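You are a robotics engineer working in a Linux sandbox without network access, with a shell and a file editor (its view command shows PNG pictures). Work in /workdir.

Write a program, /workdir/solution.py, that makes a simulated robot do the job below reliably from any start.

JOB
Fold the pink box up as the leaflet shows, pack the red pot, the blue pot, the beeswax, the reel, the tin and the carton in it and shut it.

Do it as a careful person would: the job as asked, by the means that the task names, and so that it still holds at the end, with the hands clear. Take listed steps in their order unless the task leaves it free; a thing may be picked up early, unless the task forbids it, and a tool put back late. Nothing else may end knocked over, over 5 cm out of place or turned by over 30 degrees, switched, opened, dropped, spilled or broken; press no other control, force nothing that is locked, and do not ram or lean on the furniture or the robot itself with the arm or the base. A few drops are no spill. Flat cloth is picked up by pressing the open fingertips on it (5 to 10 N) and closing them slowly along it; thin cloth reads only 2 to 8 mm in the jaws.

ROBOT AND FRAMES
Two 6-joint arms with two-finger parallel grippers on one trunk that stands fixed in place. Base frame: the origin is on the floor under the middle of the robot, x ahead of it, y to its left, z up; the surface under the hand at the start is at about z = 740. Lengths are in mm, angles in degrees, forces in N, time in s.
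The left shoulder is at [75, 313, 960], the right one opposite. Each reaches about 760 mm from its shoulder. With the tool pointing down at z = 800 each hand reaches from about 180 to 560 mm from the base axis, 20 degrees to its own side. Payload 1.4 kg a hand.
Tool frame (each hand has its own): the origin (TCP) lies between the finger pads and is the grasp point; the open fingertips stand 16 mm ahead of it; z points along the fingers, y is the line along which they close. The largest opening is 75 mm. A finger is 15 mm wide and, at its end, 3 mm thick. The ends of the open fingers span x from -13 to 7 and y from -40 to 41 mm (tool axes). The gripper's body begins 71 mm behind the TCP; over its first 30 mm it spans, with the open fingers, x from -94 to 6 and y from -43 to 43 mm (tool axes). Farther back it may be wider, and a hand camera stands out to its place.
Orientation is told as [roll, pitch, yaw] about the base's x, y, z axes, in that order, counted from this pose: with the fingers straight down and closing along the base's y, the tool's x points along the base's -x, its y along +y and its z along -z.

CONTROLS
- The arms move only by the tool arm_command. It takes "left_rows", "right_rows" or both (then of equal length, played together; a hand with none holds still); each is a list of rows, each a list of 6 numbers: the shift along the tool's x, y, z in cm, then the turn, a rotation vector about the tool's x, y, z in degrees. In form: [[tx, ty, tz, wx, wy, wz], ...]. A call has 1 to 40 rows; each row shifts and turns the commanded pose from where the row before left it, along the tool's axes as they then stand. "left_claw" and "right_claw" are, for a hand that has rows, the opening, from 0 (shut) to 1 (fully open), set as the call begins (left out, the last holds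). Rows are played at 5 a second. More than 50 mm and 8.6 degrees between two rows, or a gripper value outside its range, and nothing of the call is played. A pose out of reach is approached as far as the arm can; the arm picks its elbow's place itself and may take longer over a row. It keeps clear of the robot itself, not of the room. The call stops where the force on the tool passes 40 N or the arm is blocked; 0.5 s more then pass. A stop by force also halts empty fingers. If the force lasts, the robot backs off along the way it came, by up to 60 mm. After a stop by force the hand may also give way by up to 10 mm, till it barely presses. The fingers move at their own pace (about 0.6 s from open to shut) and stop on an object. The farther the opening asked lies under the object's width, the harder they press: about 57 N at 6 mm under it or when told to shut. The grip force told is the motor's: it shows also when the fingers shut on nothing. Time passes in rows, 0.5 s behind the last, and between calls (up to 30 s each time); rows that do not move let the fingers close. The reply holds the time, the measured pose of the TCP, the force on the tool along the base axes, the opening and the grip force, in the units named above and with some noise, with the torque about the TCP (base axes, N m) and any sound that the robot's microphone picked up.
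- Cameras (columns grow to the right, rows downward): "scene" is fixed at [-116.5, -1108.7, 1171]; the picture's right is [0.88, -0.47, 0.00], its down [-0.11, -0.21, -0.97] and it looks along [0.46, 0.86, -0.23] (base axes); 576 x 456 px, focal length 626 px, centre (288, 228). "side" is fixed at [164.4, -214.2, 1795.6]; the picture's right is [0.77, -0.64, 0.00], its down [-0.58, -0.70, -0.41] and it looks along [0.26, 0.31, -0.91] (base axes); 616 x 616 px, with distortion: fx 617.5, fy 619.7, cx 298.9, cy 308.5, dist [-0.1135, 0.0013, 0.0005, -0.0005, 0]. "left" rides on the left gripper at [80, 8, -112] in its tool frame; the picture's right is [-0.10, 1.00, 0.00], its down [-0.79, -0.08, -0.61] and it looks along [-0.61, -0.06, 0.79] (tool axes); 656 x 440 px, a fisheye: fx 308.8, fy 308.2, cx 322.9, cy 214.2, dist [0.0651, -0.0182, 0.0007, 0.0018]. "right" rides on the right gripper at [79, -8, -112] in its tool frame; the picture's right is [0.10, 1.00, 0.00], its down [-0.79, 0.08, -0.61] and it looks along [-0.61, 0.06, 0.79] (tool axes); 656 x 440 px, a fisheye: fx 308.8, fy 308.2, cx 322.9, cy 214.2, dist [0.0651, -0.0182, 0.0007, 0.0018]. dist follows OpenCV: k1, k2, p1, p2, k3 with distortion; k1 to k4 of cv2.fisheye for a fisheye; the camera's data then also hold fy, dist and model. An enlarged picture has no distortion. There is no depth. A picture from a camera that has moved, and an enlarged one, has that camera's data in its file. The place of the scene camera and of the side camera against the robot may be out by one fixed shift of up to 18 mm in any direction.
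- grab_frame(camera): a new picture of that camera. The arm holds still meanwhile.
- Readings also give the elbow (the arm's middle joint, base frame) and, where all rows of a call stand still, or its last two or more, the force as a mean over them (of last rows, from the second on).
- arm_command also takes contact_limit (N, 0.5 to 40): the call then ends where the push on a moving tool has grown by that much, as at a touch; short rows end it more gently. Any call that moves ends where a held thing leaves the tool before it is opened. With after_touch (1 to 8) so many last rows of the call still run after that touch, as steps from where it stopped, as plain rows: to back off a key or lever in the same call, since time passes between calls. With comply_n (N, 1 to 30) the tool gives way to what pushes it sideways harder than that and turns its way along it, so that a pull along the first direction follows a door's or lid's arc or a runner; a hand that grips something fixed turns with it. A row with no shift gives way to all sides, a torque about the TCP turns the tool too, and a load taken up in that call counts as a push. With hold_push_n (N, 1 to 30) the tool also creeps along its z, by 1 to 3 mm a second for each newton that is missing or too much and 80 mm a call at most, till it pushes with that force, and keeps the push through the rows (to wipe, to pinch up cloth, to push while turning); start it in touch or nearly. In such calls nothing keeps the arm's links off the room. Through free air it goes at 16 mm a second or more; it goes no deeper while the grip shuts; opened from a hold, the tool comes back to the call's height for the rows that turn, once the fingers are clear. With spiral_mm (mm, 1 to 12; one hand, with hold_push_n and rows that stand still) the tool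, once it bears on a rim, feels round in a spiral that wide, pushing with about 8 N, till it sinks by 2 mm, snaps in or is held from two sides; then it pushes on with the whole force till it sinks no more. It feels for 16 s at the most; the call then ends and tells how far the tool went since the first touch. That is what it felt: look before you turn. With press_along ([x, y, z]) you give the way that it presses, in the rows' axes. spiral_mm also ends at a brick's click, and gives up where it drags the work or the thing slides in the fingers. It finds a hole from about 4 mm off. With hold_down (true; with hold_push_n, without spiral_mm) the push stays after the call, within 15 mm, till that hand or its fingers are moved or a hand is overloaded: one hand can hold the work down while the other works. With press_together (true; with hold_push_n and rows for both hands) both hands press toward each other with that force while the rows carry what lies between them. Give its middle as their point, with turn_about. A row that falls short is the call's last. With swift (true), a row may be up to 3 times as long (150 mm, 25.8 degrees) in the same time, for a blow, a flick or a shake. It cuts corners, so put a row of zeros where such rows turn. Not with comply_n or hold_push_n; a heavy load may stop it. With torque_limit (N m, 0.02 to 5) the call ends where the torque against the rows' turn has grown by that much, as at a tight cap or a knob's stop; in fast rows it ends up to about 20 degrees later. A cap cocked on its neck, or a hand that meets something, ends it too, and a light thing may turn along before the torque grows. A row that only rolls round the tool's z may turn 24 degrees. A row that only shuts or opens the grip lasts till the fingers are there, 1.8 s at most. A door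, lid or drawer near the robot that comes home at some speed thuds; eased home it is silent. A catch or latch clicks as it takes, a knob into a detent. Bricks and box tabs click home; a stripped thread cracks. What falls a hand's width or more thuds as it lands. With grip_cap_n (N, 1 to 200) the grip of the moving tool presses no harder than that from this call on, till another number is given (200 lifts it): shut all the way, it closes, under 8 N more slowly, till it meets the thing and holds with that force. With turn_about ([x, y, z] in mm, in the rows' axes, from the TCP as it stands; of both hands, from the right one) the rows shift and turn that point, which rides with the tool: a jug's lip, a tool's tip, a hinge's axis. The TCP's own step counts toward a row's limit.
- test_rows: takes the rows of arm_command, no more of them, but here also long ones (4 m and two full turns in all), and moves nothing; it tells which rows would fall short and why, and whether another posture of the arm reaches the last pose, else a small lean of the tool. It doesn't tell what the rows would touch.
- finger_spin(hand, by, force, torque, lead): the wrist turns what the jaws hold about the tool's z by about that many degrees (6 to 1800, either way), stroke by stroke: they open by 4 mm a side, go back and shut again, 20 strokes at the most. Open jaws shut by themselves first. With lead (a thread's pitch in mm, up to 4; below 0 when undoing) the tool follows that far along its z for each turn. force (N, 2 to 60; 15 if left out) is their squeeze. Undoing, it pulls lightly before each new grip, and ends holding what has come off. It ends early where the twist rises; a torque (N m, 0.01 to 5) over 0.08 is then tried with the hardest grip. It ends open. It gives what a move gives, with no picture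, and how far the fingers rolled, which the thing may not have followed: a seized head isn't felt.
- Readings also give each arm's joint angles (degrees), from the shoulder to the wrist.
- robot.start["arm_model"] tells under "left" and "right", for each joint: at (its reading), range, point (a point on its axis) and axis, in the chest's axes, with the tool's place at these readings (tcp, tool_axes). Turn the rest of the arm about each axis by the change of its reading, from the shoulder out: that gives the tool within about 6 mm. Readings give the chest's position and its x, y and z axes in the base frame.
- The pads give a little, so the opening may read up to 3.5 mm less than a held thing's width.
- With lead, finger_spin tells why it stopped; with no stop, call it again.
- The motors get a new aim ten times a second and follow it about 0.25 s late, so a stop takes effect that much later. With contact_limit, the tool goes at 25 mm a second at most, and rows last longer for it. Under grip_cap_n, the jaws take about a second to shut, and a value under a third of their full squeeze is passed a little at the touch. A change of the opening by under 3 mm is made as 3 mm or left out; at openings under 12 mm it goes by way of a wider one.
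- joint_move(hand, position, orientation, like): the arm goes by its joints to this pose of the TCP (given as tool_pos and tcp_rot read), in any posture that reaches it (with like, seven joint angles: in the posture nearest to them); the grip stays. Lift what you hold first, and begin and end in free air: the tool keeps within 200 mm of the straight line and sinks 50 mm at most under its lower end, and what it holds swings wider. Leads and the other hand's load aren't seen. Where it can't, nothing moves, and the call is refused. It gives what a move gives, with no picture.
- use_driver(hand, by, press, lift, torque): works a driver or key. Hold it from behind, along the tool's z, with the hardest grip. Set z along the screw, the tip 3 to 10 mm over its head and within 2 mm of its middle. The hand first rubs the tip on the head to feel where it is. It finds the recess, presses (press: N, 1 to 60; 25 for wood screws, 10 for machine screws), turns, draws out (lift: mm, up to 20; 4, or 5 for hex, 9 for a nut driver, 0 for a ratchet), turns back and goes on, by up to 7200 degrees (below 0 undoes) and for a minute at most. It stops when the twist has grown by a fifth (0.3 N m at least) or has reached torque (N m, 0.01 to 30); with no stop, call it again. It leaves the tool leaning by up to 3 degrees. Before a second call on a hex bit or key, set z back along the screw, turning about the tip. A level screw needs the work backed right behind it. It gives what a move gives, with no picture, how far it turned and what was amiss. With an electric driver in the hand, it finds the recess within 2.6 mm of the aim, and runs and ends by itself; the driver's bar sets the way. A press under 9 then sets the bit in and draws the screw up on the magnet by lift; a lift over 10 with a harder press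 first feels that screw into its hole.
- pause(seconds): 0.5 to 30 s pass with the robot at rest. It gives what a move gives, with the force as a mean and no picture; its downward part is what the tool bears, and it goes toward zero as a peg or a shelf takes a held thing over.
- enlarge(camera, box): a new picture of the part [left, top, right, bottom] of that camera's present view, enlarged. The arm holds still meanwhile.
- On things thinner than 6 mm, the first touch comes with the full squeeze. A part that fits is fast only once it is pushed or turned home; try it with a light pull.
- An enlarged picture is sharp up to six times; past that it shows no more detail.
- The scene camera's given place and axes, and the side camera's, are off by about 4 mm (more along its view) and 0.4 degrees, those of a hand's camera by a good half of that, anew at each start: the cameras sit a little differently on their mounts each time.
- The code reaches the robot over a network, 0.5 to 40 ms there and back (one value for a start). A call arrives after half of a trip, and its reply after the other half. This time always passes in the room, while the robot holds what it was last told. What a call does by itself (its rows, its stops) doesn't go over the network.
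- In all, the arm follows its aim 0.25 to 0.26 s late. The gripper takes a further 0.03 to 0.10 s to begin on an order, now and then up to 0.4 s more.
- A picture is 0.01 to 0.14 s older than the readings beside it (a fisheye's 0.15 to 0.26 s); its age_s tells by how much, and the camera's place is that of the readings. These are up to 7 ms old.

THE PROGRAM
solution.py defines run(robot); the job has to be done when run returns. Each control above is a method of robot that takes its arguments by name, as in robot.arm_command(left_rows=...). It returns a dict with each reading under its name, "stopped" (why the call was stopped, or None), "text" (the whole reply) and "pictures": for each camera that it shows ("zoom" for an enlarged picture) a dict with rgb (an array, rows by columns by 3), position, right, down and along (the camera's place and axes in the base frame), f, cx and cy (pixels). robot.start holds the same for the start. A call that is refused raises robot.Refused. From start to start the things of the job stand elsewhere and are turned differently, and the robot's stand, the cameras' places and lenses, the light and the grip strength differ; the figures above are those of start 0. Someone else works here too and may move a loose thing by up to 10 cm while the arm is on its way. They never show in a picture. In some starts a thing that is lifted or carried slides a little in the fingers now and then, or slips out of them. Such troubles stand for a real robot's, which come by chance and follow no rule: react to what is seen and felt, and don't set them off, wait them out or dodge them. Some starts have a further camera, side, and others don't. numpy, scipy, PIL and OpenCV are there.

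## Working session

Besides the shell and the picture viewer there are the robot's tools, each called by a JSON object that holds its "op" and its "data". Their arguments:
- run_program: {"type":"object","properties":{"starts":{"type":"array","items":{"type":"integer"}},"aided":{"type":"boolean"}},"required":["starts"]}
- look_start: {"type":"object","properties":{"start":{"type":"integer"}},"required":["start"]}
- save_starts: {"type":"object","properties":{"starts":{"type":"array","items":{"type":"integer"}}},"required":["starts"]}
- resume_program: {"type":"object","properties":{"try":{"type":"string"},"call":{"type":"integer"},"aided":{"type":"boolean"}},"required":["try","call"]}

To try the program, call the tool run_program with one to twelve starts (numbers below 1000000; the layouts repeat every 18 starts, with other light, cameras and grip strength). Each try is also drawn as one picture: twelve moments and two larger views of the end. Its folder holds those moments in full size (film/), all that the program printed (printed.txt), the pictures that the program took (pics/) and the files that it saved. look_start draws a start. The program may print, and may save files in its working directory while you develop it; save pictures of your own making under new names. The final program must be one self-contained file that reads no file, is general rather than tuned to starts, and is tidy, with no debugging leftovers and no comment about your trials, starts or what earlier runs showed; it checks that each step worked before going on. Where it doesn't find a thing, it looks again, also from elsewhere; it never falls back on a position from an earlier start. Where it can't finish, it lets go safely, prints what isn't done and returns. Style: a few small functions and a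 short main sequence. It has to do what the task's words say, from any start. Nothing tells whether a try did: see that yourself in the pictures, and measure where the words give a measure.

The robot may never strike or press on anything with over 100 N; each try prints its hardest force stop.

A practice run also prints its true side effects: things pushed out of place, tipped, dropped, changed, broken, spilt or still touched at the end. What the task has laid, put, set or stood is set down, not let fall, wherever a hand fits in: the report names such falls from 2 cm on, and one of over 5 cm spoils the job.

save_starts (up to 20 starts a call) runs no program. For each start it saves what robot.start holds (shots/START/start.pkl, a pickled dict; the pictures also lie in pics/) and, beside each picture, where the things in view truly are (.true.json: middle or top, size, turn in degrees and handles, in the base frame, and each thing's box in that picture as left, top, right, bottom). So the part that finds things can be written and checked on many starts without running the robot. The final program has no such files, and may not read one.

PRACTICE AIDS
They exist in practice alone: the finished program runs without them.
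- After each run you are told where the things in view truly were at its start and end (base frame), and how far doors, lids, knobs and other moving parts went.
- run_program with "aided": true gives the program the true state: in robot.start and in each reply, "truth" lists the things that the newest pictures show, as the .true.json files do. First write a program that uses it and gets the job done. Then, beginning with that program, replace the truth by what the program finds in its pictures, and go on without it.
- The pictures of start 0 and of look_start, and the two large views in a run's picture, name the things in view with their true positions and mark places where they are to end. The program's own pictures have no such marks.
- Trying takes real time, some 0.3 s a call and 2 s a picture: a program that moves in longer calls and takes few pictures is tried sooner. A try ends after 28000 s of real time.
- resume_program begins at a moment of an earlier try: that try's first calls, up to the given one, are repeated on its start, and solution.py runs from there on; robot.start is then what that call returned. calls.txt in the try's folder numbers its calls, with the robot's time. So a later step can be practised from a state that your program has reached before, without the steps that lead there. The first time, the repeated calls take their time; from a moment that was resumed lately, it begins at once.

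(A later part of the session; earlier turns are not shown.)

{"op": "run_program", "data": {"starts": [105,106,107,108,109,110,111,112,113,114], "aided": false}}

```text
start 105: the program ran to its end; ended at 802 s after 403 calls; force stops 0; side effects: none; picture: runs/098_start105/film.png
truly, at the start (base frame, mm): pink box middle [404.0, 57.0, 741.0], turned 10.0 degrees; red pot middle [595.0, -12.0, 751.0], turned 144.0 degrees; pink box inside top [404.0, 58.0, 743.0], turned 10.0 degrees; blue pot middle [632.0, 244.0, 751.0], turned -16.0 degrees; beeswax middle [653.0, -191.0, 749.0], turned 149.0 degrees; reel middle [719.0, 375.0, 750.0], turned -98.0 degrees; tin middle [609.0, -107.0, 749.0], turned 29.0 degrees; carton middle [610.0, 83.0, 750.0], turned 93.0 degrees; pink box left front ear middle [325.0, -67.0, 741.0], turned to -0.0 degrees (shut 90.0, open 0.0); pink box lid middle [367.0, 259.0, 741.0], turned to 0.0 degrees (shut 90.0, open 0.0); pink box left lid wing middle [278.0, 246.0, 741.0], turned to 0.0 degrees (shut 90.0, open 0.0); pink box back wall middle [385.0, 161.0, 741.0], turned to -0.0 degrees (shut 90.0, open 0.0); pink box left back ear middle [287.0, 142.0, 741.0], turned to 0.0 degrees (shut 90.0, open 0.0); pink box inner wall middle [433.0, -101.0, 741.0], turned to 0.0 degrees (shut 90.0, open 0.0); pink box wall top middle [428.0, -74.0, 741.0], turned to -0.0 degrees (shut 90.0, open 0.0); pink box front wall middle [423.0, -48.0, 741.0], turned to -0.0 degrees (shut 90.0, open 0.0)
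truly, at the end (base frame, mm): pink box middle [398.0, -34.0, 741.0], turned 0.0 degrees; red pot middle [392.0, -170.0, 751.0], turned 137.0 degrees; pink box inside top [398.0, -32.0, 743.0], turned 0.0 degrees; blue pot middle [319.0, -193.0, 751.0], turned -73.0 degrees; beeswax middle [468.0, -171.0, 749.0], turned 161.0 degrees; reel middle [537.0, -157.0, 750.0], turned -150.0 degrees; tin middle [609.0, -107.0, 749.0], turned 29.0 degrees; carton middle [610.0, 83.0, 750.0], turned 93.0 degrees; pink box lid flap middle [399.0, 269.0, 742.0], turned to 0.3 degrees (shut 90.0, open 0.0); teal peg bar middle [436.0, -528.0, 753.0], turned -87.0 degrees; pink box left lid wing middle [308.0, 176.0, 742.0], turned to 0.3 degrees (shut 90.0, open 0.0); pink peg bar middle [486.0, -532.0, 753.0], turned 88.0 degrees; pink box lid middle [399.0, 173.0, 742.0], turned to -0.2 degrees (shut 90.0, open 0.0); pink peg bar middle [536.0, -528.0, 753.0], turned -89.0 degrees; pink box left front ear middle [350.0, -112.0, 765.0], turned to 89.6 degrees (shut 90.0, open 0.0); pink box wall top middle [397.0, -112.0, 790.0], turned to 90.6 degrees (shut 90.0, open 0.0)
truly, parts that move: pink box left front ear turns from 90 (shut) to 0 (open) degrees: -0 at the start, -75.6 to 172.1 on the way, 89.6 at the end; pink box lid turns from 90 (shut) to 0 (open) degrees: 0 at the start, -0.3 to 0.3 on the way, -0.2 at the end; pink box left lid wing turns from 90 (shut) to 0 (open) degrees: 0 at the start, 0 to 0.5 on the way, 0.3 at the end; pink box back wall turns from 90 (shut) to 0 (open) degrees: -0 at the start, -0.2 to 2 on the way, 0.1 at the end; pink box left back ear turns from 90 (shut) to 0 (open) degrees: 0 at the start, -75.5 to 172.1 on the way, 91.5 at the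 end; pink box inner wall turns from 90 (shut) to 0 (open) degrees: 0 at the start, 0 to 111.6 on the way, 88.6 at the end; pink box wall top turns from 90 (shut) to 0 (open) degrees: -0 at the start, -0.6 to 97.6 on the way, 90.6 at the end; pink box front wall turns from 90 (shut) to 0 (open) degrees: -0 at the start, -0.3 to 90.6 on the way, 89.4 at the end
Stopped: the left hand does not reach [ 509. -140.  860.]. Not done: bringing the things within reach, folding the back wall up, folding the wings and the flap, packing the red pot, packing the blue pot, packing the beeswax, packing the reel, packing the tin, packing the carton, shutting the lid.

start 106: the program ran to its end; ended at 1413 s after 749 calls; force stops 1, the hardest at 43 N; side effects: none; picture: runs/098_start106/film.png
truly, at the start (base frame, mm): pink box middle [462.0, -127.0, 741.0], turned -166.0 degrees; red pot middle [476.0, 275.0, 751.0], turned -64.0 degrees; pink box inside top [462.0, -129.0, 743.0], turned -166.0 degrees; blue pot middle [627.0, -89.0, 751.0], turned -79.0 degrees; beeswax middle [689.0, -218.0, 749.0], turned 65.0 degrees; reel middle [616.0, 245.0, 750.0], turned 15.0 degrees; tin middle [667.0, 145.0, 749.0], turned -60.0 degrees; carton middle [596.0, 100.0, 750.0], turned 91.0 degrees; pink box right side middle [364.0, -152.0, 741.0], turned to 0.0 degrees (shut 90.0, open 0.0); pink box right back ear middle [390.0, -254.0, 741.0], turned to 0.0 degrees (shut 90.0, open 0.0); pink box right front ear middle [338.0, -48.0, 741.0], turned to -0.0 degrees (shut 90.0, open 0.0); pink box back wall middle [488.0, -230.0, 741.0], turned to -0.0 degrees (shut 90.0, open 0.0); pink box front wall middle [436.0, -25.0, 741.0], turned to -0.0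 degrees (shut 90.0, open 0.0); pink box wall top middle [429.0, 2.0, 741.0], turned to 0.0 degrees (shut 90.0, open 0.0); pink box right lid wing middle [425.0, -353.0, 741.0], turned to 0.0 degrees (shut 90.0, open 0.0); pink box inner wall middle [423.0, 28.0, 741.0], turned to 0.0 degrees (shut 90.0, open 0.0)
truly, at the end (base frame, mm): pink box middle [399.0, 30.0, 741.0], turned 177.0 degrees; red pot middle [365.0, -21.0, 754.0], turned -152.0 degrees; pink box inside top [399.0, 29.0, 743.0], turned 177.0 degrees; blue pot middle [427.0, -26.0, 754.0], turned -117.0 degrees; beeswax middle [433.0, 21.0, 752.0], turned 32.0 degrees; reel middle [376.0, 21.0, 753.0], turned -70.0 degrees; tin middle [365.0, 61.0, 752.0], turned -138.0 degrees; carton middle [425.0, 59.0, 753.0], turned -2.0 degrees; pink box lid middle [398.0, 23.0, 786.0], turned to 94.8 degrees (shut 90.0, open 0.0); pink box right lid wing middle [328.0, 30.0, 768.0], turned to 92.9 degrees (shut 90.0, open 0.0); pink box wall top middle [403.0, 109.0, 790.0], turned to 81.0 degrees (shut 90.0, open 0.0); pink box right side middle [322.0, 35.0, 766.0], turned to 89.7 degrees (shut 90.0, open 0.0); pink box right back ear middle [345.0, -45.0, 766.0], turned to 90.2 degrees (shut 90.0, open 0.0); pink box right front ear middle [356.0, 111.0, 766.0], turned to 89.6 degrees (shut 90.0, open 0.0); pink box inner wall middle [403.0, 105.0, 767.0], turned to 98.1 degrees (shut 90.0, open 0.0); pink box back wall middle [394.0, -52.0, 766.0], turned to 87.6 degrees (shut 90.0, open 0.0)
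truly, parts that move: pink box right side turns from 90 (shut) to 0 (open) degrees: 0 at the start, 0 to 152.8 on the way, 89.7 at the end; pink box right back ear turns from 90 (shut) to 0 (open) degrees: 0 at the start, -47.6 to 172.1 on the way, 90.2 at the end; pink box right front ear turns from 90 (shut) to 0 (open) degrees: -0 at the start, -47.7 to 172.1 on the way, 89.6 at the end; pink box back wall turns from 90 (shut) to 0 (open) degrees: -0 at the start, -0.9 to 90.5 on the way, 87.6 at the end; pink box front wall turns from 90 (shut) to 0 (open) degrees: -0 at the start, -0.3 to 90.6 on the way, 89.5 at the end; pink box wall top turns from 90 (shut) to 0 (open) degrees: 0 at the start, -0.3 to 97.3 on the way, 81 at the end; pink box right lid wing turns from 90 (shut) to 0 (open) degrees: 0 at the start, 0 to 172 on the way, 92.9 at the end; pink box inner wall turns from 90 (shut) to 0 (open) degrees: 0 at the start, 0 to 112.5 on the way, 98.1 at the end
The box is folded, packed and shut.

start 107: the program ran to its end; ended at 1336 s after 711 calls; force stops 0; side effects: none; picture: runs/098_start107/film.png
truly, at the start (base frame, mm): pink box middle [349.0, -269.0, 741.0], turned 24.0 degrees; red pot middle [406.0, 26.0, 751.0], turned -104.0 degrees; pink box inside top [348.0, -267.0, 743.0], turned 24.0 degrees; blue pot middle [499.0, -97.0, 751.0], turned 158.0 degrees; beeswax middle [435.0, -55.0, 749.0], turned 82.0 degrees; reel middle [482.0, 64.0, 750.0], turned -45.0 degrees; tin middle [568.0, -268.0, 749.0], turned -70.0 degrees; carton middle [557.0, -331.0, 750.0], turned 164.0 degrees; purple t-shirt middle [347.0, 519.0, 765.0], its own corners (two of the hem, then the upper outer ends) [[280.0,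 517.0, 742.0], [346.0, 494.0, 767.0], [324.0, 599.0, 741.0], [326.0, 441.0, 741.0]], the middle of its top edge [417.0, 591.0, 741.0], 20% lying open; pink box left side middle [257.0, -309.0, 741.0], turned to -0.0 degrees (shut 90.0, open 0.0); pink box left back ear middle [215.0, -213.0, 741.0], turned to 0.0 degrees (shut 90.0, open 0.0); pink box back wall middle [306.0, -172.0, 741.0], turned to -0.0 degrees (shut 90.0, open 0.0); pink box left front ear middle [300.0, -408.0, 741.0], turned to -0.0 degrees (shut 90.0, open 0.0); pink box front wall middle [391.0, -366.0, 741.0], turned to -0.0 degrees (shut 90.0, open 0.0); pink box wall top middle [402.0, -391.0, 741.0], turned to -0.0 degrees (shut 90.0, open 0.0); pink box right side middle [441.0, -228.0, 741.0], turned to -0.0 degrees (shut 90.0, open 0.0)
truly, at the end (base frame, mm): pink box middle [392.0, -29.0, 741.0], turned 0.0 degrees; red pot middle [427.0, 19.0, 754.0], turned -59.0 degrees; pink box inside top [392.0, -27.0, 743.0], turned 0.0 degrees; blue pot middle [364.0, 21.0, 754.0], turned -136.0 degrees; beeswax middle [362.0, -18.0, 752.0], turned 115.0 degrees; reel middle [419.0, -23.0, 753.0], turned -131.0 degrees; tin middle [428.0, -66.0, 752.0], turned 15.0 degrees; carton middle [368.0, -57.0, 753.0], turned 180.0 degrees; pink box lid middle [392.0, -22.0, 786.0], turned to 94.9 degrees (shut 90.0, open 0.0); pink box left lid wing middle [321.0, -24.0, 768.0], turned to 92.8 degrees (shut 90.0, open 0.0); purple t-shirt middle [347.0, 519.0, 765.0], its own corners (two of the hem, then the upper outer ends) [[280.0, 517.0, 742.0], [346.0, 494.0, 767.0], [324.0, 599.0, 741.0], [326.0, 441.0, 741.0]], the middle of its top edge [417.0, 591.0, 741.0], 20% lying open; pink box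 wall top middle [392.0, -108.0, 790.0], turned to 89.0 degrees (shut 90.0, open 0.0); pink box left side middle [316.0, -29.0, 766.0], turned to 89.7 degrees (shut 90.0, open 0.0); pink box left back ear middle [343.0, 50.0, 766.0], turned to 89.6 degrees (shut 90.0, open 0.0); pink box left front ear middle [344.0, -107.0, 766.0], turned to 89.6 degrees (shut 90.0, open 0.0); pink box inner wall middle [392.0, -104.0, 766.0], turned to 90.1 degrees (shut 90.0, open 0.0)
truly, parts that move: pink box left side turns from 90 (shut) to 0 (open) degrees: -0 at the start, -0 to 160.4 on the way, 89.7 at the end; pink box left back ear turns from 90 (shut) to 0 (open) degrees: 0 at the start, -74.1 to 172.1 on the way, 89.6 at the end; pink box back wall turns from 90 (shut) to 0 (open) degrees: -0 at the start, -0.7 to 90.6 on the way, 89.4 at the end; pink box left front ear turns from 90 (shut) to 0 (open) degrees: -0 at the start, -74.1 to 172.1 on the way, 89.6 at the end; pink box front wall turns from 90 (shut) to 0 (open) degrees: -0 at the start, -0.2 to 90.6 on the way, 89.4 at the end; pink box wall top turns from 90 (shut) to 0 (open) degrees: -0 at the start, -0 to 97.4 on the way, 89 at the end; pink box right side turns from 90 (shut) to 0 (open) degrees: -0 at the start, -0 to 149.4 on the way, 89.8 at the end; pink box right lid wing turns from 90 (shut) to 0 (open) degrees: 0 at the start, 0 to 172 on the way, 97.5 at the end
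The box is folded, packed and shut.

start 108: the program ran to its end; ended at 1429 s after 760 calls; force stops 0; side effects: none; picture: runs/098_start108/film.png
truly, at the start (base frame, mm): pink box middle [386.0, -24.0, 741.0], turned 5.0 degrees; red pot middle [537.0, 235.0, 751.0], turned -177.0 degrees; pink box inside top [386.0, -22.0, 743.0], turned 5.0 degrees; blue pot middle [512.0, 352.0, 751.0], turned 20.0 degrees; beeswax middle [591.0, -194.0, 749.0], turned 19.0 degrees; reel middle [608.0, 58.0, 750.0], turned 126.0 degrees; tin middle [535.0, 51.0, 749.0], turned -180.0 degrees; carton middle [607.0, -77.0, 750.0], turned 64.0 degrees; purple t-shirt middle [447.0, 669.0, 765.0], its own corners (two of the hem, then the upper outer ends) [[380.0, 667.0, 742.0], [446.0, 644.0, 767.0], [424.0, 749.0, 741.0], [426.0, 591.0, 741.0]], the middle of its top edge [517.0, 741.0, 741.0], 20% lying open; teal peg bar middle [436.0, -528.0, 753.0], turned -87.0 degrees; pink peg bar middle [486.0, -532.0, 753.0], turned 88.0 degrees; pink box lid flap middle [360.0, 277.0, 741.0], turned to 0.0 degrees (shut 90.0, open 0.0); pink peg bar middle [536.0, -528.0, 753.0], turned -89.0 degrees; pink box inner wall middle [400.0, -183.0, 741.0], turned to 0.0 degrees (shut 90.0, open 0.0); pink box left front ear middle [295.0, -139.0, 741.0], turned to -0.0 degrees (shut 90.0, open 0.0); pink box wall top middle [398.0, -156.0, 741.0], turned to -0.0 degrees (shut 90.0, open 0.0)
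truly, at the end (base frame, mm): pink box middle [397.0, -34.0, 741.0], turned -2.0 degrees; red pot middle [431.0, 15.0, 754.0], turned 170.0 degrees; pink box inside top [397.0, -32.0, 743.0], turned -2.0 degrees; blue pot middle [370.0, 17.0, 754.0], turned -15.0 degrees; beeswax middle [366.0, -20.0, 752.0], turned 95.0 degrees; reel middle [422.0, -26.0, 753.0], turned 172.0 degrees; tin middle [433.0, -66.0, 752.0], turned 173.0 degrees; carton middle [368.0, -65.0, 753.0], turned 177.0 degrees; pink box lid middle [397.0, -27.0, 786.0], turned to 94.8 degrees (shut 90.0, open 0.0); pink box left lid wing middle [326.0, -26.0, 768.0], turned to 93.6 degrees (shut 90.0, open 0.0); pink box left side middle [320.0, -31.0, 766.0], turned to 89.8 degrees (shut 90.0, open 0.0); pink box wall top middle [393.0, -112.0, 790.0], turned to 86.8 degrees (shut 90.0, open 0.0); pink box left back ear middle [351.0, 47.0, 766.0], turned to 89.4 degrees (shut 90.0, open 0.0); pink box left front ear middle [346.0, -110.0, 766.0], turned to 89.6 degrees (shut 90.0, open 0.0); pink box back wall middle [400.0, 49.0, 766.0], turned to 87.6 degrees (shut 90.0, open 0.0); pink box inner wall middle [393.0, -109.0, 766.0], turned to 92.3 degrees (shut 90.0, open 0.0)
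truly, parts that move: pink box lid flap turns from 90 (shut) to 0 (open) degrees: 0 at the start, 0 to 119.1 on the way, 84.9 at the end; pink box inner wall turns from 90 (shut) to 0 (open) degrees: 0 at the start, 0 to 111.4 on the way, 92.3 at the end; pink box left front ear turns from 90 (shut) to 0 (open) degrees: -0 at the start, -76.9 to 172.1 on the way, 89.6 at the end; pink box wall top turns from 90 (shut) to 0 (open) degrees: -0 at the start, -0.6 to 97.6 on the way, 86.8 at the end; pink box left lid wing turns from 90 (shut) to 0 (open) degrees: 0 at the start, 0 to 172 on the way, 93.6 at the end; pink box left back ear turns from 90 (shut) to 0 (open) degrees: 0 at the start, -76.9 to 172.1 on the way, 89.4 at the end; pink box lid turns from 90 (shut) to 0 (open) degrees: 0 at the start, -0.6 to 94.9 on the way, 94.8 at the end; pink box left side turns from 90 (shut) to 0 (open) degrees: -0 at the start, -0 to 160.8 on the way, 89.8 at the end
The box is folded, packed and shut.

start 109: the program ran to its end; ended at 1368 s after 727 calls; force stops 0; side effects: none; picture: runs/098_start109/film.png
truly, at the start (base frame, mm): pink box middle [385.0, -34.0, 741.0], turned -15.0 degrees; red pot middle [639.0, 81.0, 751.0], turned -147.0 degrees; pink box inside top [386.0, -32.0, 743.0], turned -15.0 degrees; blue pot middle [632.0, -15.0, 751.0], turned 95.0 degrees; beeswax middle [605.0, -109.0, 749.0], turned 114.0 degrees; reel middle [597.0, 172.0, 750.0], turned -11.0 degrees; tin middle [530.0, -170.0, 749.0], turned 162.0 degrees; carton middle [640.0, -225.0, 750.0], turned 173.0 degrees; pink box left back ear middle [316.0, 94.0, 741.0], turned to 0.0 degrees (shut 90.0, open 0.0); pink box left lid wing middle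 [352.0, 192.0, 741.0], turned to 0.0 degrees (shut 90.0, open 0.0); pink box back wall middle [413.0, 68.0, 741.0], turned to -0.0 degrees (shut 90.0, open 0.0); pink box left side middle [288.0, -8.0, 741.0], turned to -0.0 degrees (shut 90.0, open 0.0); pink box lid middle [439.0, 165.0, 741.0], turned to 0.0 degrees (shut 90.0, open 0.0); teal peg bar middle [436.0, -578.0, 753.0], turned -87.0 degrees; pink box lid flap middle [464.0, 258.0, 741.0], turned to 0.0 degrees (shut 90.0, open 0.0); pink box right back ear middle [510.0, 42.0, 741.0], turned to 0.0 degrees (shut 90.0, open 0.0)
truly, at the end (base frame, mm): pink box middle [387.0, -36.0, 741.0], turned -4.0 degrees; red pot middle [424.0, 13.0, 754.0], turned -86.0 degrees; pink box inside top [387.0, -34.0, 743.0], turned -4.0 degrees; blue pot middle [364.0, 18.0, 754.0], turned 153.0 degrees; beeswax middle [359.0, -23.0, 752.0], turned 180.0 degrees; reel middle [414.0, -29.0, 753.0], turned -53.0 degrees; tin middle [422.0, -78.0, 752.0], turned -127.0 degrees; carton middle [362.0, -63.0, 753.0], turned 175.0 degrees; pink box lid middle [388.0, -29.0, 787.0], turned to 94.6 degrees (shut 90.0, open 0.0); pink box left lid wing middle [317.0, -26.0, 768.0], turned to 93.2 degrees (shut 90.0, open 0.0); pink box left side middle [311.0, -30.0, 766.0], turned to 89.8 degrees (shut 90.0, open 0.0); pink box wall top middle [381.0, -114.0, 790.0], turned to 87.4 degrees (shut 90.0, open 0.0); pink box left back ear middle [343.0, 46.0, 766.0], turned to 89.7 degrees (shut 90.0, open 0.0); pink box left front ear middle [334.0, -111.0, 766.0], turned to 89.6 degrees (shut 90.0, open 0.0); pink box back wall middle [393.0, 47.0, 766.0], turned to 87.6 degrees (shut 90.0, open 0.0); pink box inner wall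 middle [382.0, -110.0, 766.0], turned to 91.7 degrees (shut 90.0, open 0.0)
truly, parts that move: pink box left back ear turns from 90 (shut) to 0 (open) degrees: 0 at the start, -77.4 to 172.1 on the way, 89.7 at the end; pink box left lid wing turns from 90 (shut) to 0 (open) degrees: 0 at the start, 0 to 172 on the way, 93.2 at the end; pink box back wall turns from 90 (shut) to 0 (open) degrees: -0 at the start, -0.8 to 90.6 on the way, 87.6 at the end; pink box left side turns from 90 (shut) to 0 (open) degrees: -0 at the start, -0 to 160.9 on the way, 89.8 at the end; pink box lid turns from 90 (shut) to 0 (open) degrees: 0 at the start, -0.7 to 94.6 on the way, 94.6 at the end; pink box lid flap turns from 90 (shut) to 0 (open) degrees: 0 at the start, 0 to 115.3 on the way, 85.1 at the end; pink box right back ear turns from 90 (shut) to 0 (open) degrees: 0 at the start, -30.2 to 172 on the way, 90.2 at the end; pink box left front ear turns from 90 (shut) to 0 (open) degrees: -0 at the start, -77.4 to 172.1 on the way, 89.6 at the end
The box is folded, packed and shut.

start 110: the program ran to its end; ended at 1227 s after 626 calls; force stops 4, the hardest at 42 N; side effects: none; picture: runs/098_start110/film.png
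truly, at the start (base frame, mm): pink box middle [446.0, -51.0, 741.0], turned -13.0 degrees; red pot middle [702.0, 137.0, 751.0], turned 158.0 degrees; pink box inside top [446.0, -49.0, 743.0], turned -13.0 degrees; blue pot middle [625.0, -87.0, 751.0], turned 131.0 degrees; beeswax middle [581.0, -231.0, 749.0], turned 137.0 degrees; reel middle [727.0, -65.0, 750.0], turned 64.0 degrees; tin middle [650.0, -266.0, 749.0], turned -176.0 degrees; carton middle [575.0, -318.0, 750.0], turned 4.0 degrees; pink box left back ear middle [372.0, 74.0, 741.0], turned to 0.0 degrees (shut 90.0, open 0.0); pink box left side middle [348.0, -28.0, 741.0], turned to -0.0 degrees (shut 90.0, open 0.0); pink box inner wall middle [409.0, -207.0, 741.0], turned to 0.0 degrees (shut 90.0, open 0.0); pink box left front ear middle [323.0, -133.0, 741.0], turned to -0.0 degrees (shut 90.0, open 0.0); pink box wall top middle [416.0, -181.0, 741.0], turned to -0.0 degrees (shut 90.0, open 0.0); pink box left lid wing middle [405.0, 174.0, 741.0], turned to 0.0 degrees (shut 90.0, open 0.0); pink box front wall middle [422.0, -154.0, 741.0], turned to -0.0 degrees (shut 90.0, open 0.0); pink box back wall middle [470.0, 52.0, 741.0], turned to -0.0 degrees (shut 90.0, open 0.0)
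truly, at the end (base frame, mm): pink box middle [382.0, -28.0, 742.0], turned 3.0 degrees; red pot middle [702.0, 137.0, 751.0], turned 158.0 degrees; pink box inside top [382.0, -26.0, 743.0], turned 3.0 degrees; blue pot middle [625.0, -87.0, 751.0], turned 131.0 degrees; beeswax middle [581.0, -231.0, 749.0], turned 137.0 degrees; reel middle [727.0, -65.0, 750.0], turned 64.0 degrees; tin middle [650.0, -266.0, 749.0], turned -176.0 degrees; carton middle [575.0, -318.0, 750.0], turned 4.0 degrees; pink box lid flap middle [364.0, 274.0, 742.0], turned to 0.1 degrees (shut 90.0, open 0.0); pink box left lid wing middle [279.0, 176.0, 742.0], turned to 0.1 degrees (shut 90.0, open 0.0); pink box lid middle [370.0, 178.0, 741.0], turned to 0.0 degrees (shut 90.0, open 0.0); pink box wall top middle [388.0, -140.0, 783.0], turned to 21.4 degrees (shut 90.0, open 0.0); purple t-shirt middle [497.0, 569.0, 765.0], its own corners (two of the hem, then the upper outer ends) [[430.0, 567.0, 742.0], [496.0, 544.0, 767.0], [474.0, 649.0, 741.0], [476.0, 491.0, 741.0]], the middle of its top edge [567.0, 641.0, 741.0], 20% lying open; pink box inner wall middle [387.0, -119.0, 795.0], turned to 82.9 degrees (shut 90.0, open 0.0); pink box left front ear middle [339.0, -109.0, 765.0], turned to 89.9 degrees (shut 90.0, open 0.0); pink box right lid wing middle [460.0, 187.0, 742.0], turned to 0.2 degrees (shut 90.0, open 0.0)
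truly, parts that move: pink box left back ear turns from 90 (shut) to 0 (open) degrees: 0 at the start, -76.5 to 172.1 on the way, 91 at the end; pink box left side turns from 90 (shut) to 0 (open) degrees: -0 at the start, -0 to 160.7 on the way, 90.4 at the end; pink box inner wall turns from 90 (shut) to 0 (open) degrees: 0 at the start, 0 to 144.2 on the way, 82.9 at the end; pink box left front ear turns from 90 (shut) to 0 (open) degrees: -0 at the start, -76.5 to 172.1 on the way, 89.9 at the end; pink box wall top turns from 90 (shut) to 0 (open) degrees: -0 at the start, -9.8 to 97.5 on the way, 21.4 at the end; pink box left lid wing turns from 90 (shut) to 0 (open) degrees: 0 at the start, 0 to 0.3 on the way, 0.1 at the end; pink box front wall turns from 90 (shut) to 0 (open) degrees: -0 at the start, -0.3 to 91.1 on the way, 52.3 at the end; pink box back wall turns from 90 (shut) to 0 (open) degrees: -0 at the start, -0.7 to 2.6 on the way, 0.1 at the end
Stopped: the front wall is not locked. Not done: locking the front wall, bringing the things within reach, folding the back wall up, folding the wings and the flap, packing the red pot, packing the blue pot, packing the beeswax, packing the reel, packing the tin, packing the carton, shutting the lid.

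start 111: the program ran to its end; ended at 1481 s after 791 calls; force stops 0; side effects: none; picture: runs/098_start111/film.png
truly, at the start (base frame, mm): pink box middle [401.0, 26.0, 741.0], turned 29.0 degrees; red pot middle [600.0, 360.0, 751.0], turned -87.0 degrees; pink box inside top [400.0, 27.0, 743.0], turned 29.0 degrees; blue pot middle [676.0, 117.0, 751.0], turned 113.0 degrees; beeswax middle [611.0, -129.0, 749.0], turned -129.0 degrees; reel middle [589.0, 82.0, 750.0], turned 80.0 degrees; tin middle [605.0, 296.0, 749.0], turned 70.0 degrees; carton middle [639.0, -10.0, 750.0], turned -139.0 degrees; teal peg bar middle [436.0, -478.0, 753.0], turned -87.0 degrees; pink peg bar middle [486.0, -482.0, 753.0], turned 88.0 degrees; pink peg bar middle [536.0, -478.0, 753.0], turned -89.0 degrees; yellow peg bar middle [586.0, -482.0, 753.0], turned -87.0 degrees; pink box lid flap middle [255.0, 290.0, 741.0], turned to 0.0 degrees (shut 90.0, open 0.0); teal peg bar middle [636.0, -478.0, 753.0], turned -92.0 degrees; purple t-shirt middle [447.0, 719.0, 765.0], its own corners (two of the hem, then the upper outer ends) [[380.0, 717.0, 742.0], [446.0, 694.0, 767.0], [424.0, 799.0, 741.0], [426.0, 641.0, 741.0]], the middle of its top edge [517.0, 792.0, 741.0], 20% lying open; pink box right lid wing middle [379.0, 253.0, 741.0], turned to 0.0 degrees (shut 90.0, open 0.0)
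truly, at the end (base frame, mm): pink box middle [395.0, -48.0, 741.0], turned -2.0 degrees; red pot middle [431.0, 2.0, 754.0], turned -116.0 degrees; pink box inside top [396.0, -46.0, 743.0], turned -2.0 degrees; blue pot middle [368.0, 4.0, 754.0], turned 151.0 degrees; beeswax middle [365.0, -38.0, 752.0], turned -59.0 degrees; reel middle [421.0, -39.0, 753.0], turned 81.0 degrees; tin middle [430.0, -80.0, 752.0], turned 5.0 degrees; carton middle [370.0, -76.0, 753.0], turned -2.0 degrees; pink box lid middle [396.0, -41.0, 787.0], turned to 94.0 degrees (shut 90.0, open 0.0); pink box left lid wing middle [325.0, -41.0, 768.0], turned to 93.2 degrees (shut 90.0, open 0.0); pink box wall top middle [393.0, -126.0, 790.0], turned to 88.3 degrees (shut 90.0, open 0.0); pink box left side middle [319.0, -45.0, 766.0], turned to 89.5 degrees (shut 90.0, open 0.0); pink box left back ear middle [349.0, 33.0, 766.0], turned to 89.5 degrees (shut 90.0, open 0.0); pink box left front ear middle [345.0, -124.0, 766.0], turned to 89.6 degrees (shut 90.0, open 0.0); pink box inner wall middle [393.0, -122.0, 766.0], turned to 90.9 degrees (shut 90.0, open 0.0); pink box lid flap middle [393.0, -118.0, 764.0], turned to 85.8 degrees (shut 90.0, open 0.0)
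truly, parts that move: pink box lid flap turns from 90 (shut) to 0 (open) degrees: 0 at the start, 0 to 116.3 on the way, 85.8 at the end; pink box right lid wing turns from 90 (shut) to 0 (open) degrees: 0 at the start, 0 to 172 on the way, 95 at the end; pink box lid turns from 90 (shut) to 0 (open) degrees: -0 at the start, -0.7 to 94 on the way, 94 at the end; pink box back wall turns from 90 (shut) to 0 (open) degrees: -0 at the start, -0.3 to 90.5 on the way, 90.5 at the end; pink box left front ear turns from 90 (shut) to 0 (open) degrees: -0 at the start, -70.4 to 172.1 on the way, 89.6 at the end; pink box left side turns from 90 (shut) to 0 (open) degrees: -0 at the start, -0 to 159.8 on the way, 89.5 at the end; pink box left lid wing turns from 90 (shut) to 0 (open) degrees: 0 at the start, 0 to 172 on the way, 93.2 at the end; pink box left back ear turns from 90 (shut) to 0 (open) degrees: 0 at the start, -70.4 to 172.1 on the way, 89.5 at the end
The box is folded, packed and shut.

start 112: the program ran to its end; ended at 1332 s after 703 calls; force stops 1, the hardest at 40 N; side effects: none; picture: runs/098_start112/film.png
truly, at the start (base frame, mm): pink box middle [369.0, -75.0, 741.0], turned -10.0 degrees; red pot middle [560.0, 60.0, 751.0], turned -143.0 degrees; pink box inside top [369.0, -74.0, 743.0], turned -10.0 degrees; blue pot middle [561.0, -37.0, 751.0], turned -4.0 degrees; beeswax middle [541.0, -313.0, 749.0], turned 22.0 degrees; reel middle [577.0, 238.0, 750.0], turned 22.0 degrees; tin middle [576.0, -145.0, 749.0], turned -73.0 degrees; carton middle [666.0, -89.0, 750.0], turned -138.0 degrees; pink box wall top middle [346.0, -207.0, 741.0], turned to -0.0 degrees (shut 90.0, open 0.0); pink box front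 wall middle [351.0, -180.0, 741.0], turned to -0.0 degrees (shut 90.0, open 0.0); pink box left lid wing middle [316.0, 146.0, 741.0], turned to 0.0 degrees (shut 90.0, open 0.0); pink box inner wall middle [341.0, -233.0, 741.0], turned to 0.0 degrees (shut 90.0, open 0.0); pink box left back ear middle [288.0, 45.0, 741.0], turned to 0.0 degrees (shut 90.0, open 0.0); pink box left front ear middle [251.0, -164.0, 741.0], turned to -0.0 degrees (shut 90.0, open 0.0); pink box lid middle [405.0, 128.0, 741.0], turned to 0.0 degrees (shut 90.0, open 0.0); pink box right front ear middle [450.0, -199.0, 741.0], turned to -0.0 degrees (shut 90.0, open 0.0)
truly, at the end (base frame, mm): pink box middle [384.0, -42.0, 741.0], turned 2.0 degrees; red pot middle [416.0, 8.0, 754.0], turned -103.0 degrees; pink box inside top [384.0, -40.0, 743.0], turned 2.0 degrees; blue pot middle [355.0, 9.0, 754.0], turned 61.0 degrees; beeswax middle [353.0, -34.0, 752.0], turned 117.0 degrees; reel middle [412.0, -36.0, 753.0], turned 10.0 degrees; tin middle [422.0, -79.0, 752.0], turned 3.0 degrees; carton middle [363.0, -74.0, 753.0], turned 0.0 degrees; pink box lid middle [383.0, -35.0, 786.0], turned to 94.9 degrees (shut 90.0, open 0.0); pink box left lid wing middle [312.0, -39.0, 768.0], turned to 92.7 degrees (shut 90.0, open 0.0); pink box wall top middle [386.0, -120.0, 790.0], turned to 87.0 degrees (shut 90.0, open 0.0); pink box left side middle [307.0, -44.0, 766.0], turned to 89.7 degrees (shut 90.0, open 0.0); pink box left back ear middle [332.0, 35.0, 766.0], turned to 89.5 degrees (shut 90.0, open 0.0); pink box left front ear middle [338.0, -121.0, 766.0], turned to 89.6 degrees (shut 90.0, open 0.0); pink box inner wall middle [386.0, -116.0, 766.0], turned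 to 92.1 degrees (shut 90.0, open 0.0); pink box lid flap middle [386.0, -112.0, 763.0], turned to 84.8 degrees (shut 90.0, open 0.0)
truly, parts that move: pink box wall top turns from 90 (shut) to 0 (open) degrees: -0 at the start, -0.6 to 97.6 on the way, 87 at the end; pink box front wall turns from 90 (shut) to 0 (open) degrees: -0 at the start, -0.2 to 90.6 on the way, 89.4 at the end; pink box left lid wing turns from 90 (shut) to 0 (open) degrees: 0 at the start, 0 to 172 on the way, 92.7 at the end; pink box inner wall turns from 90 (shut) to 0 (open) degrees: 0 at the start, 0 to 112 on the way, 92.1 at the end; pink box left back ear turns from 90 (shut) to 0 (open) degrees: 0 at the start, -77.3 to 172.1 on the way, 89.5 at the end; pink box left front ear turns from 90 (shut) to 0 (open) degrees: -0 at the start, -77.3 to 172.1 on the way, 89.6 at the end; pink box lid turns from 90 (shut) to 0 (open) degrees: 0 at the start, -0.6 to 94.9 on the way, 94.9 at the end; pink box right front ear turns from 90 (shut) to 0 (open) degrees: -0 at the start, -37.8 to 172.1 on the way, 89.6 at the end
The box is folded, packed and shut.

start 113: the program ran to its end; ended at 1392 s after 747 calls; force stops 0; side effects: none; picture: runs/098_start113/film.png
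truly, at the start (base frame, mm): pink box middle [372.0, 26.0, 741.0], turned -12.0 degrees; red pot middle [597.0, 183.0, 751.0], turned -40.0 degrees; pink box inside top [372.0, 28.0, 743.0], turned -12.0 degrees; blue pot middle [603.0, 39.0, 751.0], turned 51.0 degrees; beeswax middle [510.0, -207.0, 749.0], turned 157.0 degrees; reel middle [564.0, 111.0, 750.0], turned 7.0 degrees; tin middle [611.0, -105.0, 749.0], turned -166.0 degrees; carton middle [537.0, -111.0, 750.0], turned -169.0 degrees; teal peg bar middle [386.0, -528.0, 753.0], turned -87.0 degrees; pink peg bar middle [436.0, -532.0, 753.0], turned 88.0 degrees; purple t-shirt middle [397.0, 669.0, 765.0], its own corners (two of the hem, then the upper outer ends) [[330.0, 667.0, 742.0], [396.0, 644.0, 767.0], [374.0, 749.0, 741.0], [376.0, 591.0, 741.0]], the middle of its top edge [467.0, 741.0, 741.0], 20% lying open; pink peg bar middle [486.0, -528.0, 753.0], turned -89.0 degrees; yellow peg bar middle [536.0, -532.0, 753.0], turned -87.0 degrees; pink box lid flap middle [433.0, 322.0, 741.0], turned to 0.0 degrees (shut 90.0, open 0.0); teal peg bar middle [586.0, -528.0, 753.0], turned -92.0 degrees; pink box left lid wing middle [326.0, 250.0, 741.0], turned to 0.0 degrees (shut 90.0, open 0.0)
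truly, at the end (base frame, mm): pink box middle [391.0, -43.0, 741.0], turned -2.0 degrees; red pot middle [426.0, 10.0, 754.0], turned -17.0 degrees; pink box inside top [391.0, -41.0, 743.0], turned -2.0 degrees; blue pot middle [364.0, 13.0, 754.0], turned 46.0 degrees; beeswax middle [362.0, -33.0, 752.0], turned -128.0 degrees; reel middle [416.0, -37.0, 753.0], turned 48.0 degrees; tin middle [427.0, -79.0, 752.0], turned -98.0 degrees; carton middle [366.0, -73.0, 753.0], turned -4.0 degrees; pink box lid middle [392.0, -36.0, 786.0], turned to 94.8 degrees (shut 90.0, open 0.0); pink box left lid wing middle [321.0, -35.0, 768.0], turned to 93.3 degrees (shut 90.0, open 0.0); pink box left side middle [315.0, -40.0, 766.0], turned to 89.7 degrees (shut 90.0, open 0.0); pink box wall top middle [388.0, -121.0, 790.0], turned to 88.0 degrees (shut 90.0, open 0.0); pink box left back ear middle [345.0, 37.0, 766.0], turned to 89.7 degrees (shut 90.0, open 0.0); pink box left front ear middle [341.0, -119.0, 766.0], turned to 89.6 degrees (shut 90.0, open 0.0); pink box back wall middle [394.0, 40.0, 766.0], turned to 87.6 degrees (shut 90.0, open 0.0); pink box inner wall middle [389.0, -117.0, 766.0], turned to 91.1 degrees (shut 90.0, open 0.0)
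truly, parts that move: pink box lid flap turns from 90 (shut) to 0 (open) degrees: 0 at the start, 0 to 114.3 on the way, 84.9 at the end; pink box left lid wing turns from 90 (shut) to 0 (open) degrees: 0 at the start, 0 to 172 on the way, 93.3 at the end; pink box left back ear turns from 90 (shut) to 0 (open) degrees: 0 at the start, -74.7 to 172.1 on the way, 89.7 at the end; pink box wall top turns from 90 (shut) to 0 (open) degrees: -0 at the start, -1 to 97.3 on the way, 88 at the end; pink box inner wall turns from 90 (shut) to 0 (open) degrees: 0 at the start, -0.1 to 110.2 on the way, 91.1 at the end; pink box front wall turns from 90 (shut) to 0 (open) degrees: -0 at the start, -0.3 to 90.6 on the way, 89.4 at the end; pink box left front ear turns from 90 (shut) to 0 (open) degrees: -0 at the start, -74.7 to 172.1 on the way, 89.6 at the end; pink box back wall turns from 90 (shut) to 0 (open) degrees: -0 at the start, -0.8 to 90.6 on the way, 87.6 at the end
The box is folded, packed and shut.

start 114: the program ran to its end; ended at 1247 s after 661 calls; force stops 0; side effects: none; picture: runs/098_start114/film.png
truly, at the start (base frame, mm): pink box middle [391.0, -122.0, 741.0], turned 20.0 degrees; red pot middle [603.0, -155.0, 751.0], turned -132.0 degrees; pink box inside top [390.0, -120.0, 743.0], turned 20.0 degrees; blue pot middle [656.0, -3.0, 751.0], turned -93.0 degrees; beeswax middle [564.0, -310.0, 749.0], turned 87.0 degrees; reel middle [617.0, 156.0, 750.0], turned 88.0 degrees; tin middle [617.0, -226.0, 749.0], turned 75.0 degrees; carton middle [563.0, -53.0, 750.0], turned -70.0 degrees; purple t-shirt middle [447.0, 519.0, 765.0], its own corners (two of the hem, then the upper outer ends) [[380.0, 517.0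, 742.0], [446.0, 494.0, 767.0], [424.0, 599.0, 741.0], [426.0, 441.0, 741.0]], the middle of its top edge [517.0, 591.0, 741.0], 20% lying open; pink box left front ear middle [333.0, -257.0, 741.0], turned to -0.0 degrees (shut 90.0, open 0.0); pink box front wall middle [427.0, -221.0, 741.0], turned to -0.0 degrees (shut 90.0, open 0.0); pink box wall top middle [436.0, -247.0, 741.0], turned to -0.0 degrees (shut 90.0, open 0.0); pink box inner wall middle [446.0, -272.0, 741.0], turned to 0.0 degrees (shut 90.0, open 0.0); pink box left side middle [296.0, -156.0, 741.0], turned to -0.0 degrees (shut 90.0, open 0.0); pink box right front ear middle [522.0, -188.0, 741.0], turned to -0.0 degrees (shut 90.0, open 0.0); pink box right side middle [486.0, -87.0, 741.0], turned to -0.0 degrees (shut 90.0, open 0.0)
truly, at the end (base frame, mm): pink box middle [398.0, -46.0, 741.0], turned 2.0 degrees; red pot middle [430.0, 6.0, 754.0], turned -55.0 degrees; pink box inside top [398.0, -44.0, 743.0], turned 2.0 degrees; blue pot middle [368.0, 2.0, 754.0], turned -28.0 degrees; beeswax middle [367.0, -37.0, 752.0], turned -178.0 degrees; reel middle [425.0, -40.0, 753.0], turned 83.0 degrees; tin middle [438.0, -81.0, 752.0], turned 160.0 degrees; carton middle [378.0, -79.0, 753.0], turned 2.0 degrees; pink box lid middle [398.0, -39.0, 786.0], turned to 94.5 degrees (shut 90.0, open 0.0); pink box left lid wing middle [327.0, -44.0, 768.0], turned to 93.5 degrees (shut 90.0, open 0.0); pink box wall top middle [401.0, -124.0, 790.0], turned to 85.9 degrees (shut 90.0, open 0.0); pink box left side middle [321.0, -48.0, 766.0], turned to 89.6 degrees (shut 90.0, open 0.0); pink box left back ear middle [346.0, 31.0, 766.0], turned to 90.2 degrees (shut 90.0, open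 0.0); pink box left front ear middle [353.0, -126.0, 766.0], turned to 89.6 degrees (shut 90.0, open 0.0); pink box inner wall middle [401.0, -120.0, 766.0], turned to 93.2 degrees (shut 90.0, open 0.0); pink box lid flap middle [401.0, -116.0, 763.0], turned to 85.3 degrees (shut 90.0, open 0.0)
truly, parts that move: pink box left front ear turns from 90 (shut) to 0 (open) degrees: -0 at the start, -50.3 to 172.1 on the way, 89.6 at the end; pink box front wall turns from 90 (shut) to 0 (open) degrees: -0 at the start, -0.3 to 90.6 on the way, 89.4 at the end; pink box wall top turns from 90 (shut) to 0 (open) degrees: -0 at the start, -0.4 to 97.3 on the way, 85.9 at the end; pink box inner wall turns from 90 (shut) to 0 (open) degrees: 0 at the start, 0 to 112.2 on the way, 93.2 at the end; pink box left side turns from 90 (shut) to 0 (open) degrees: -0 at the start, -0 to 153.6 on the way, 89.6 at the end; pink box right front ear turns from 90 (shut) to 0 (open) degrees: -0 at the start, -39.2 to 172.1 on the way, 89.6 at the end; pink box right side turns from 90 (shut) to 0 (open) degrees: -0 at the start, -0 to 149.4 on the way, 89.3 at the end; pink box lid turns from 90 (shut) to 0 (open) degrees: 0 at the start, -0.7 to 94.5 on the way, 94.5 at the end
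The box is folded, packed and shut.
```

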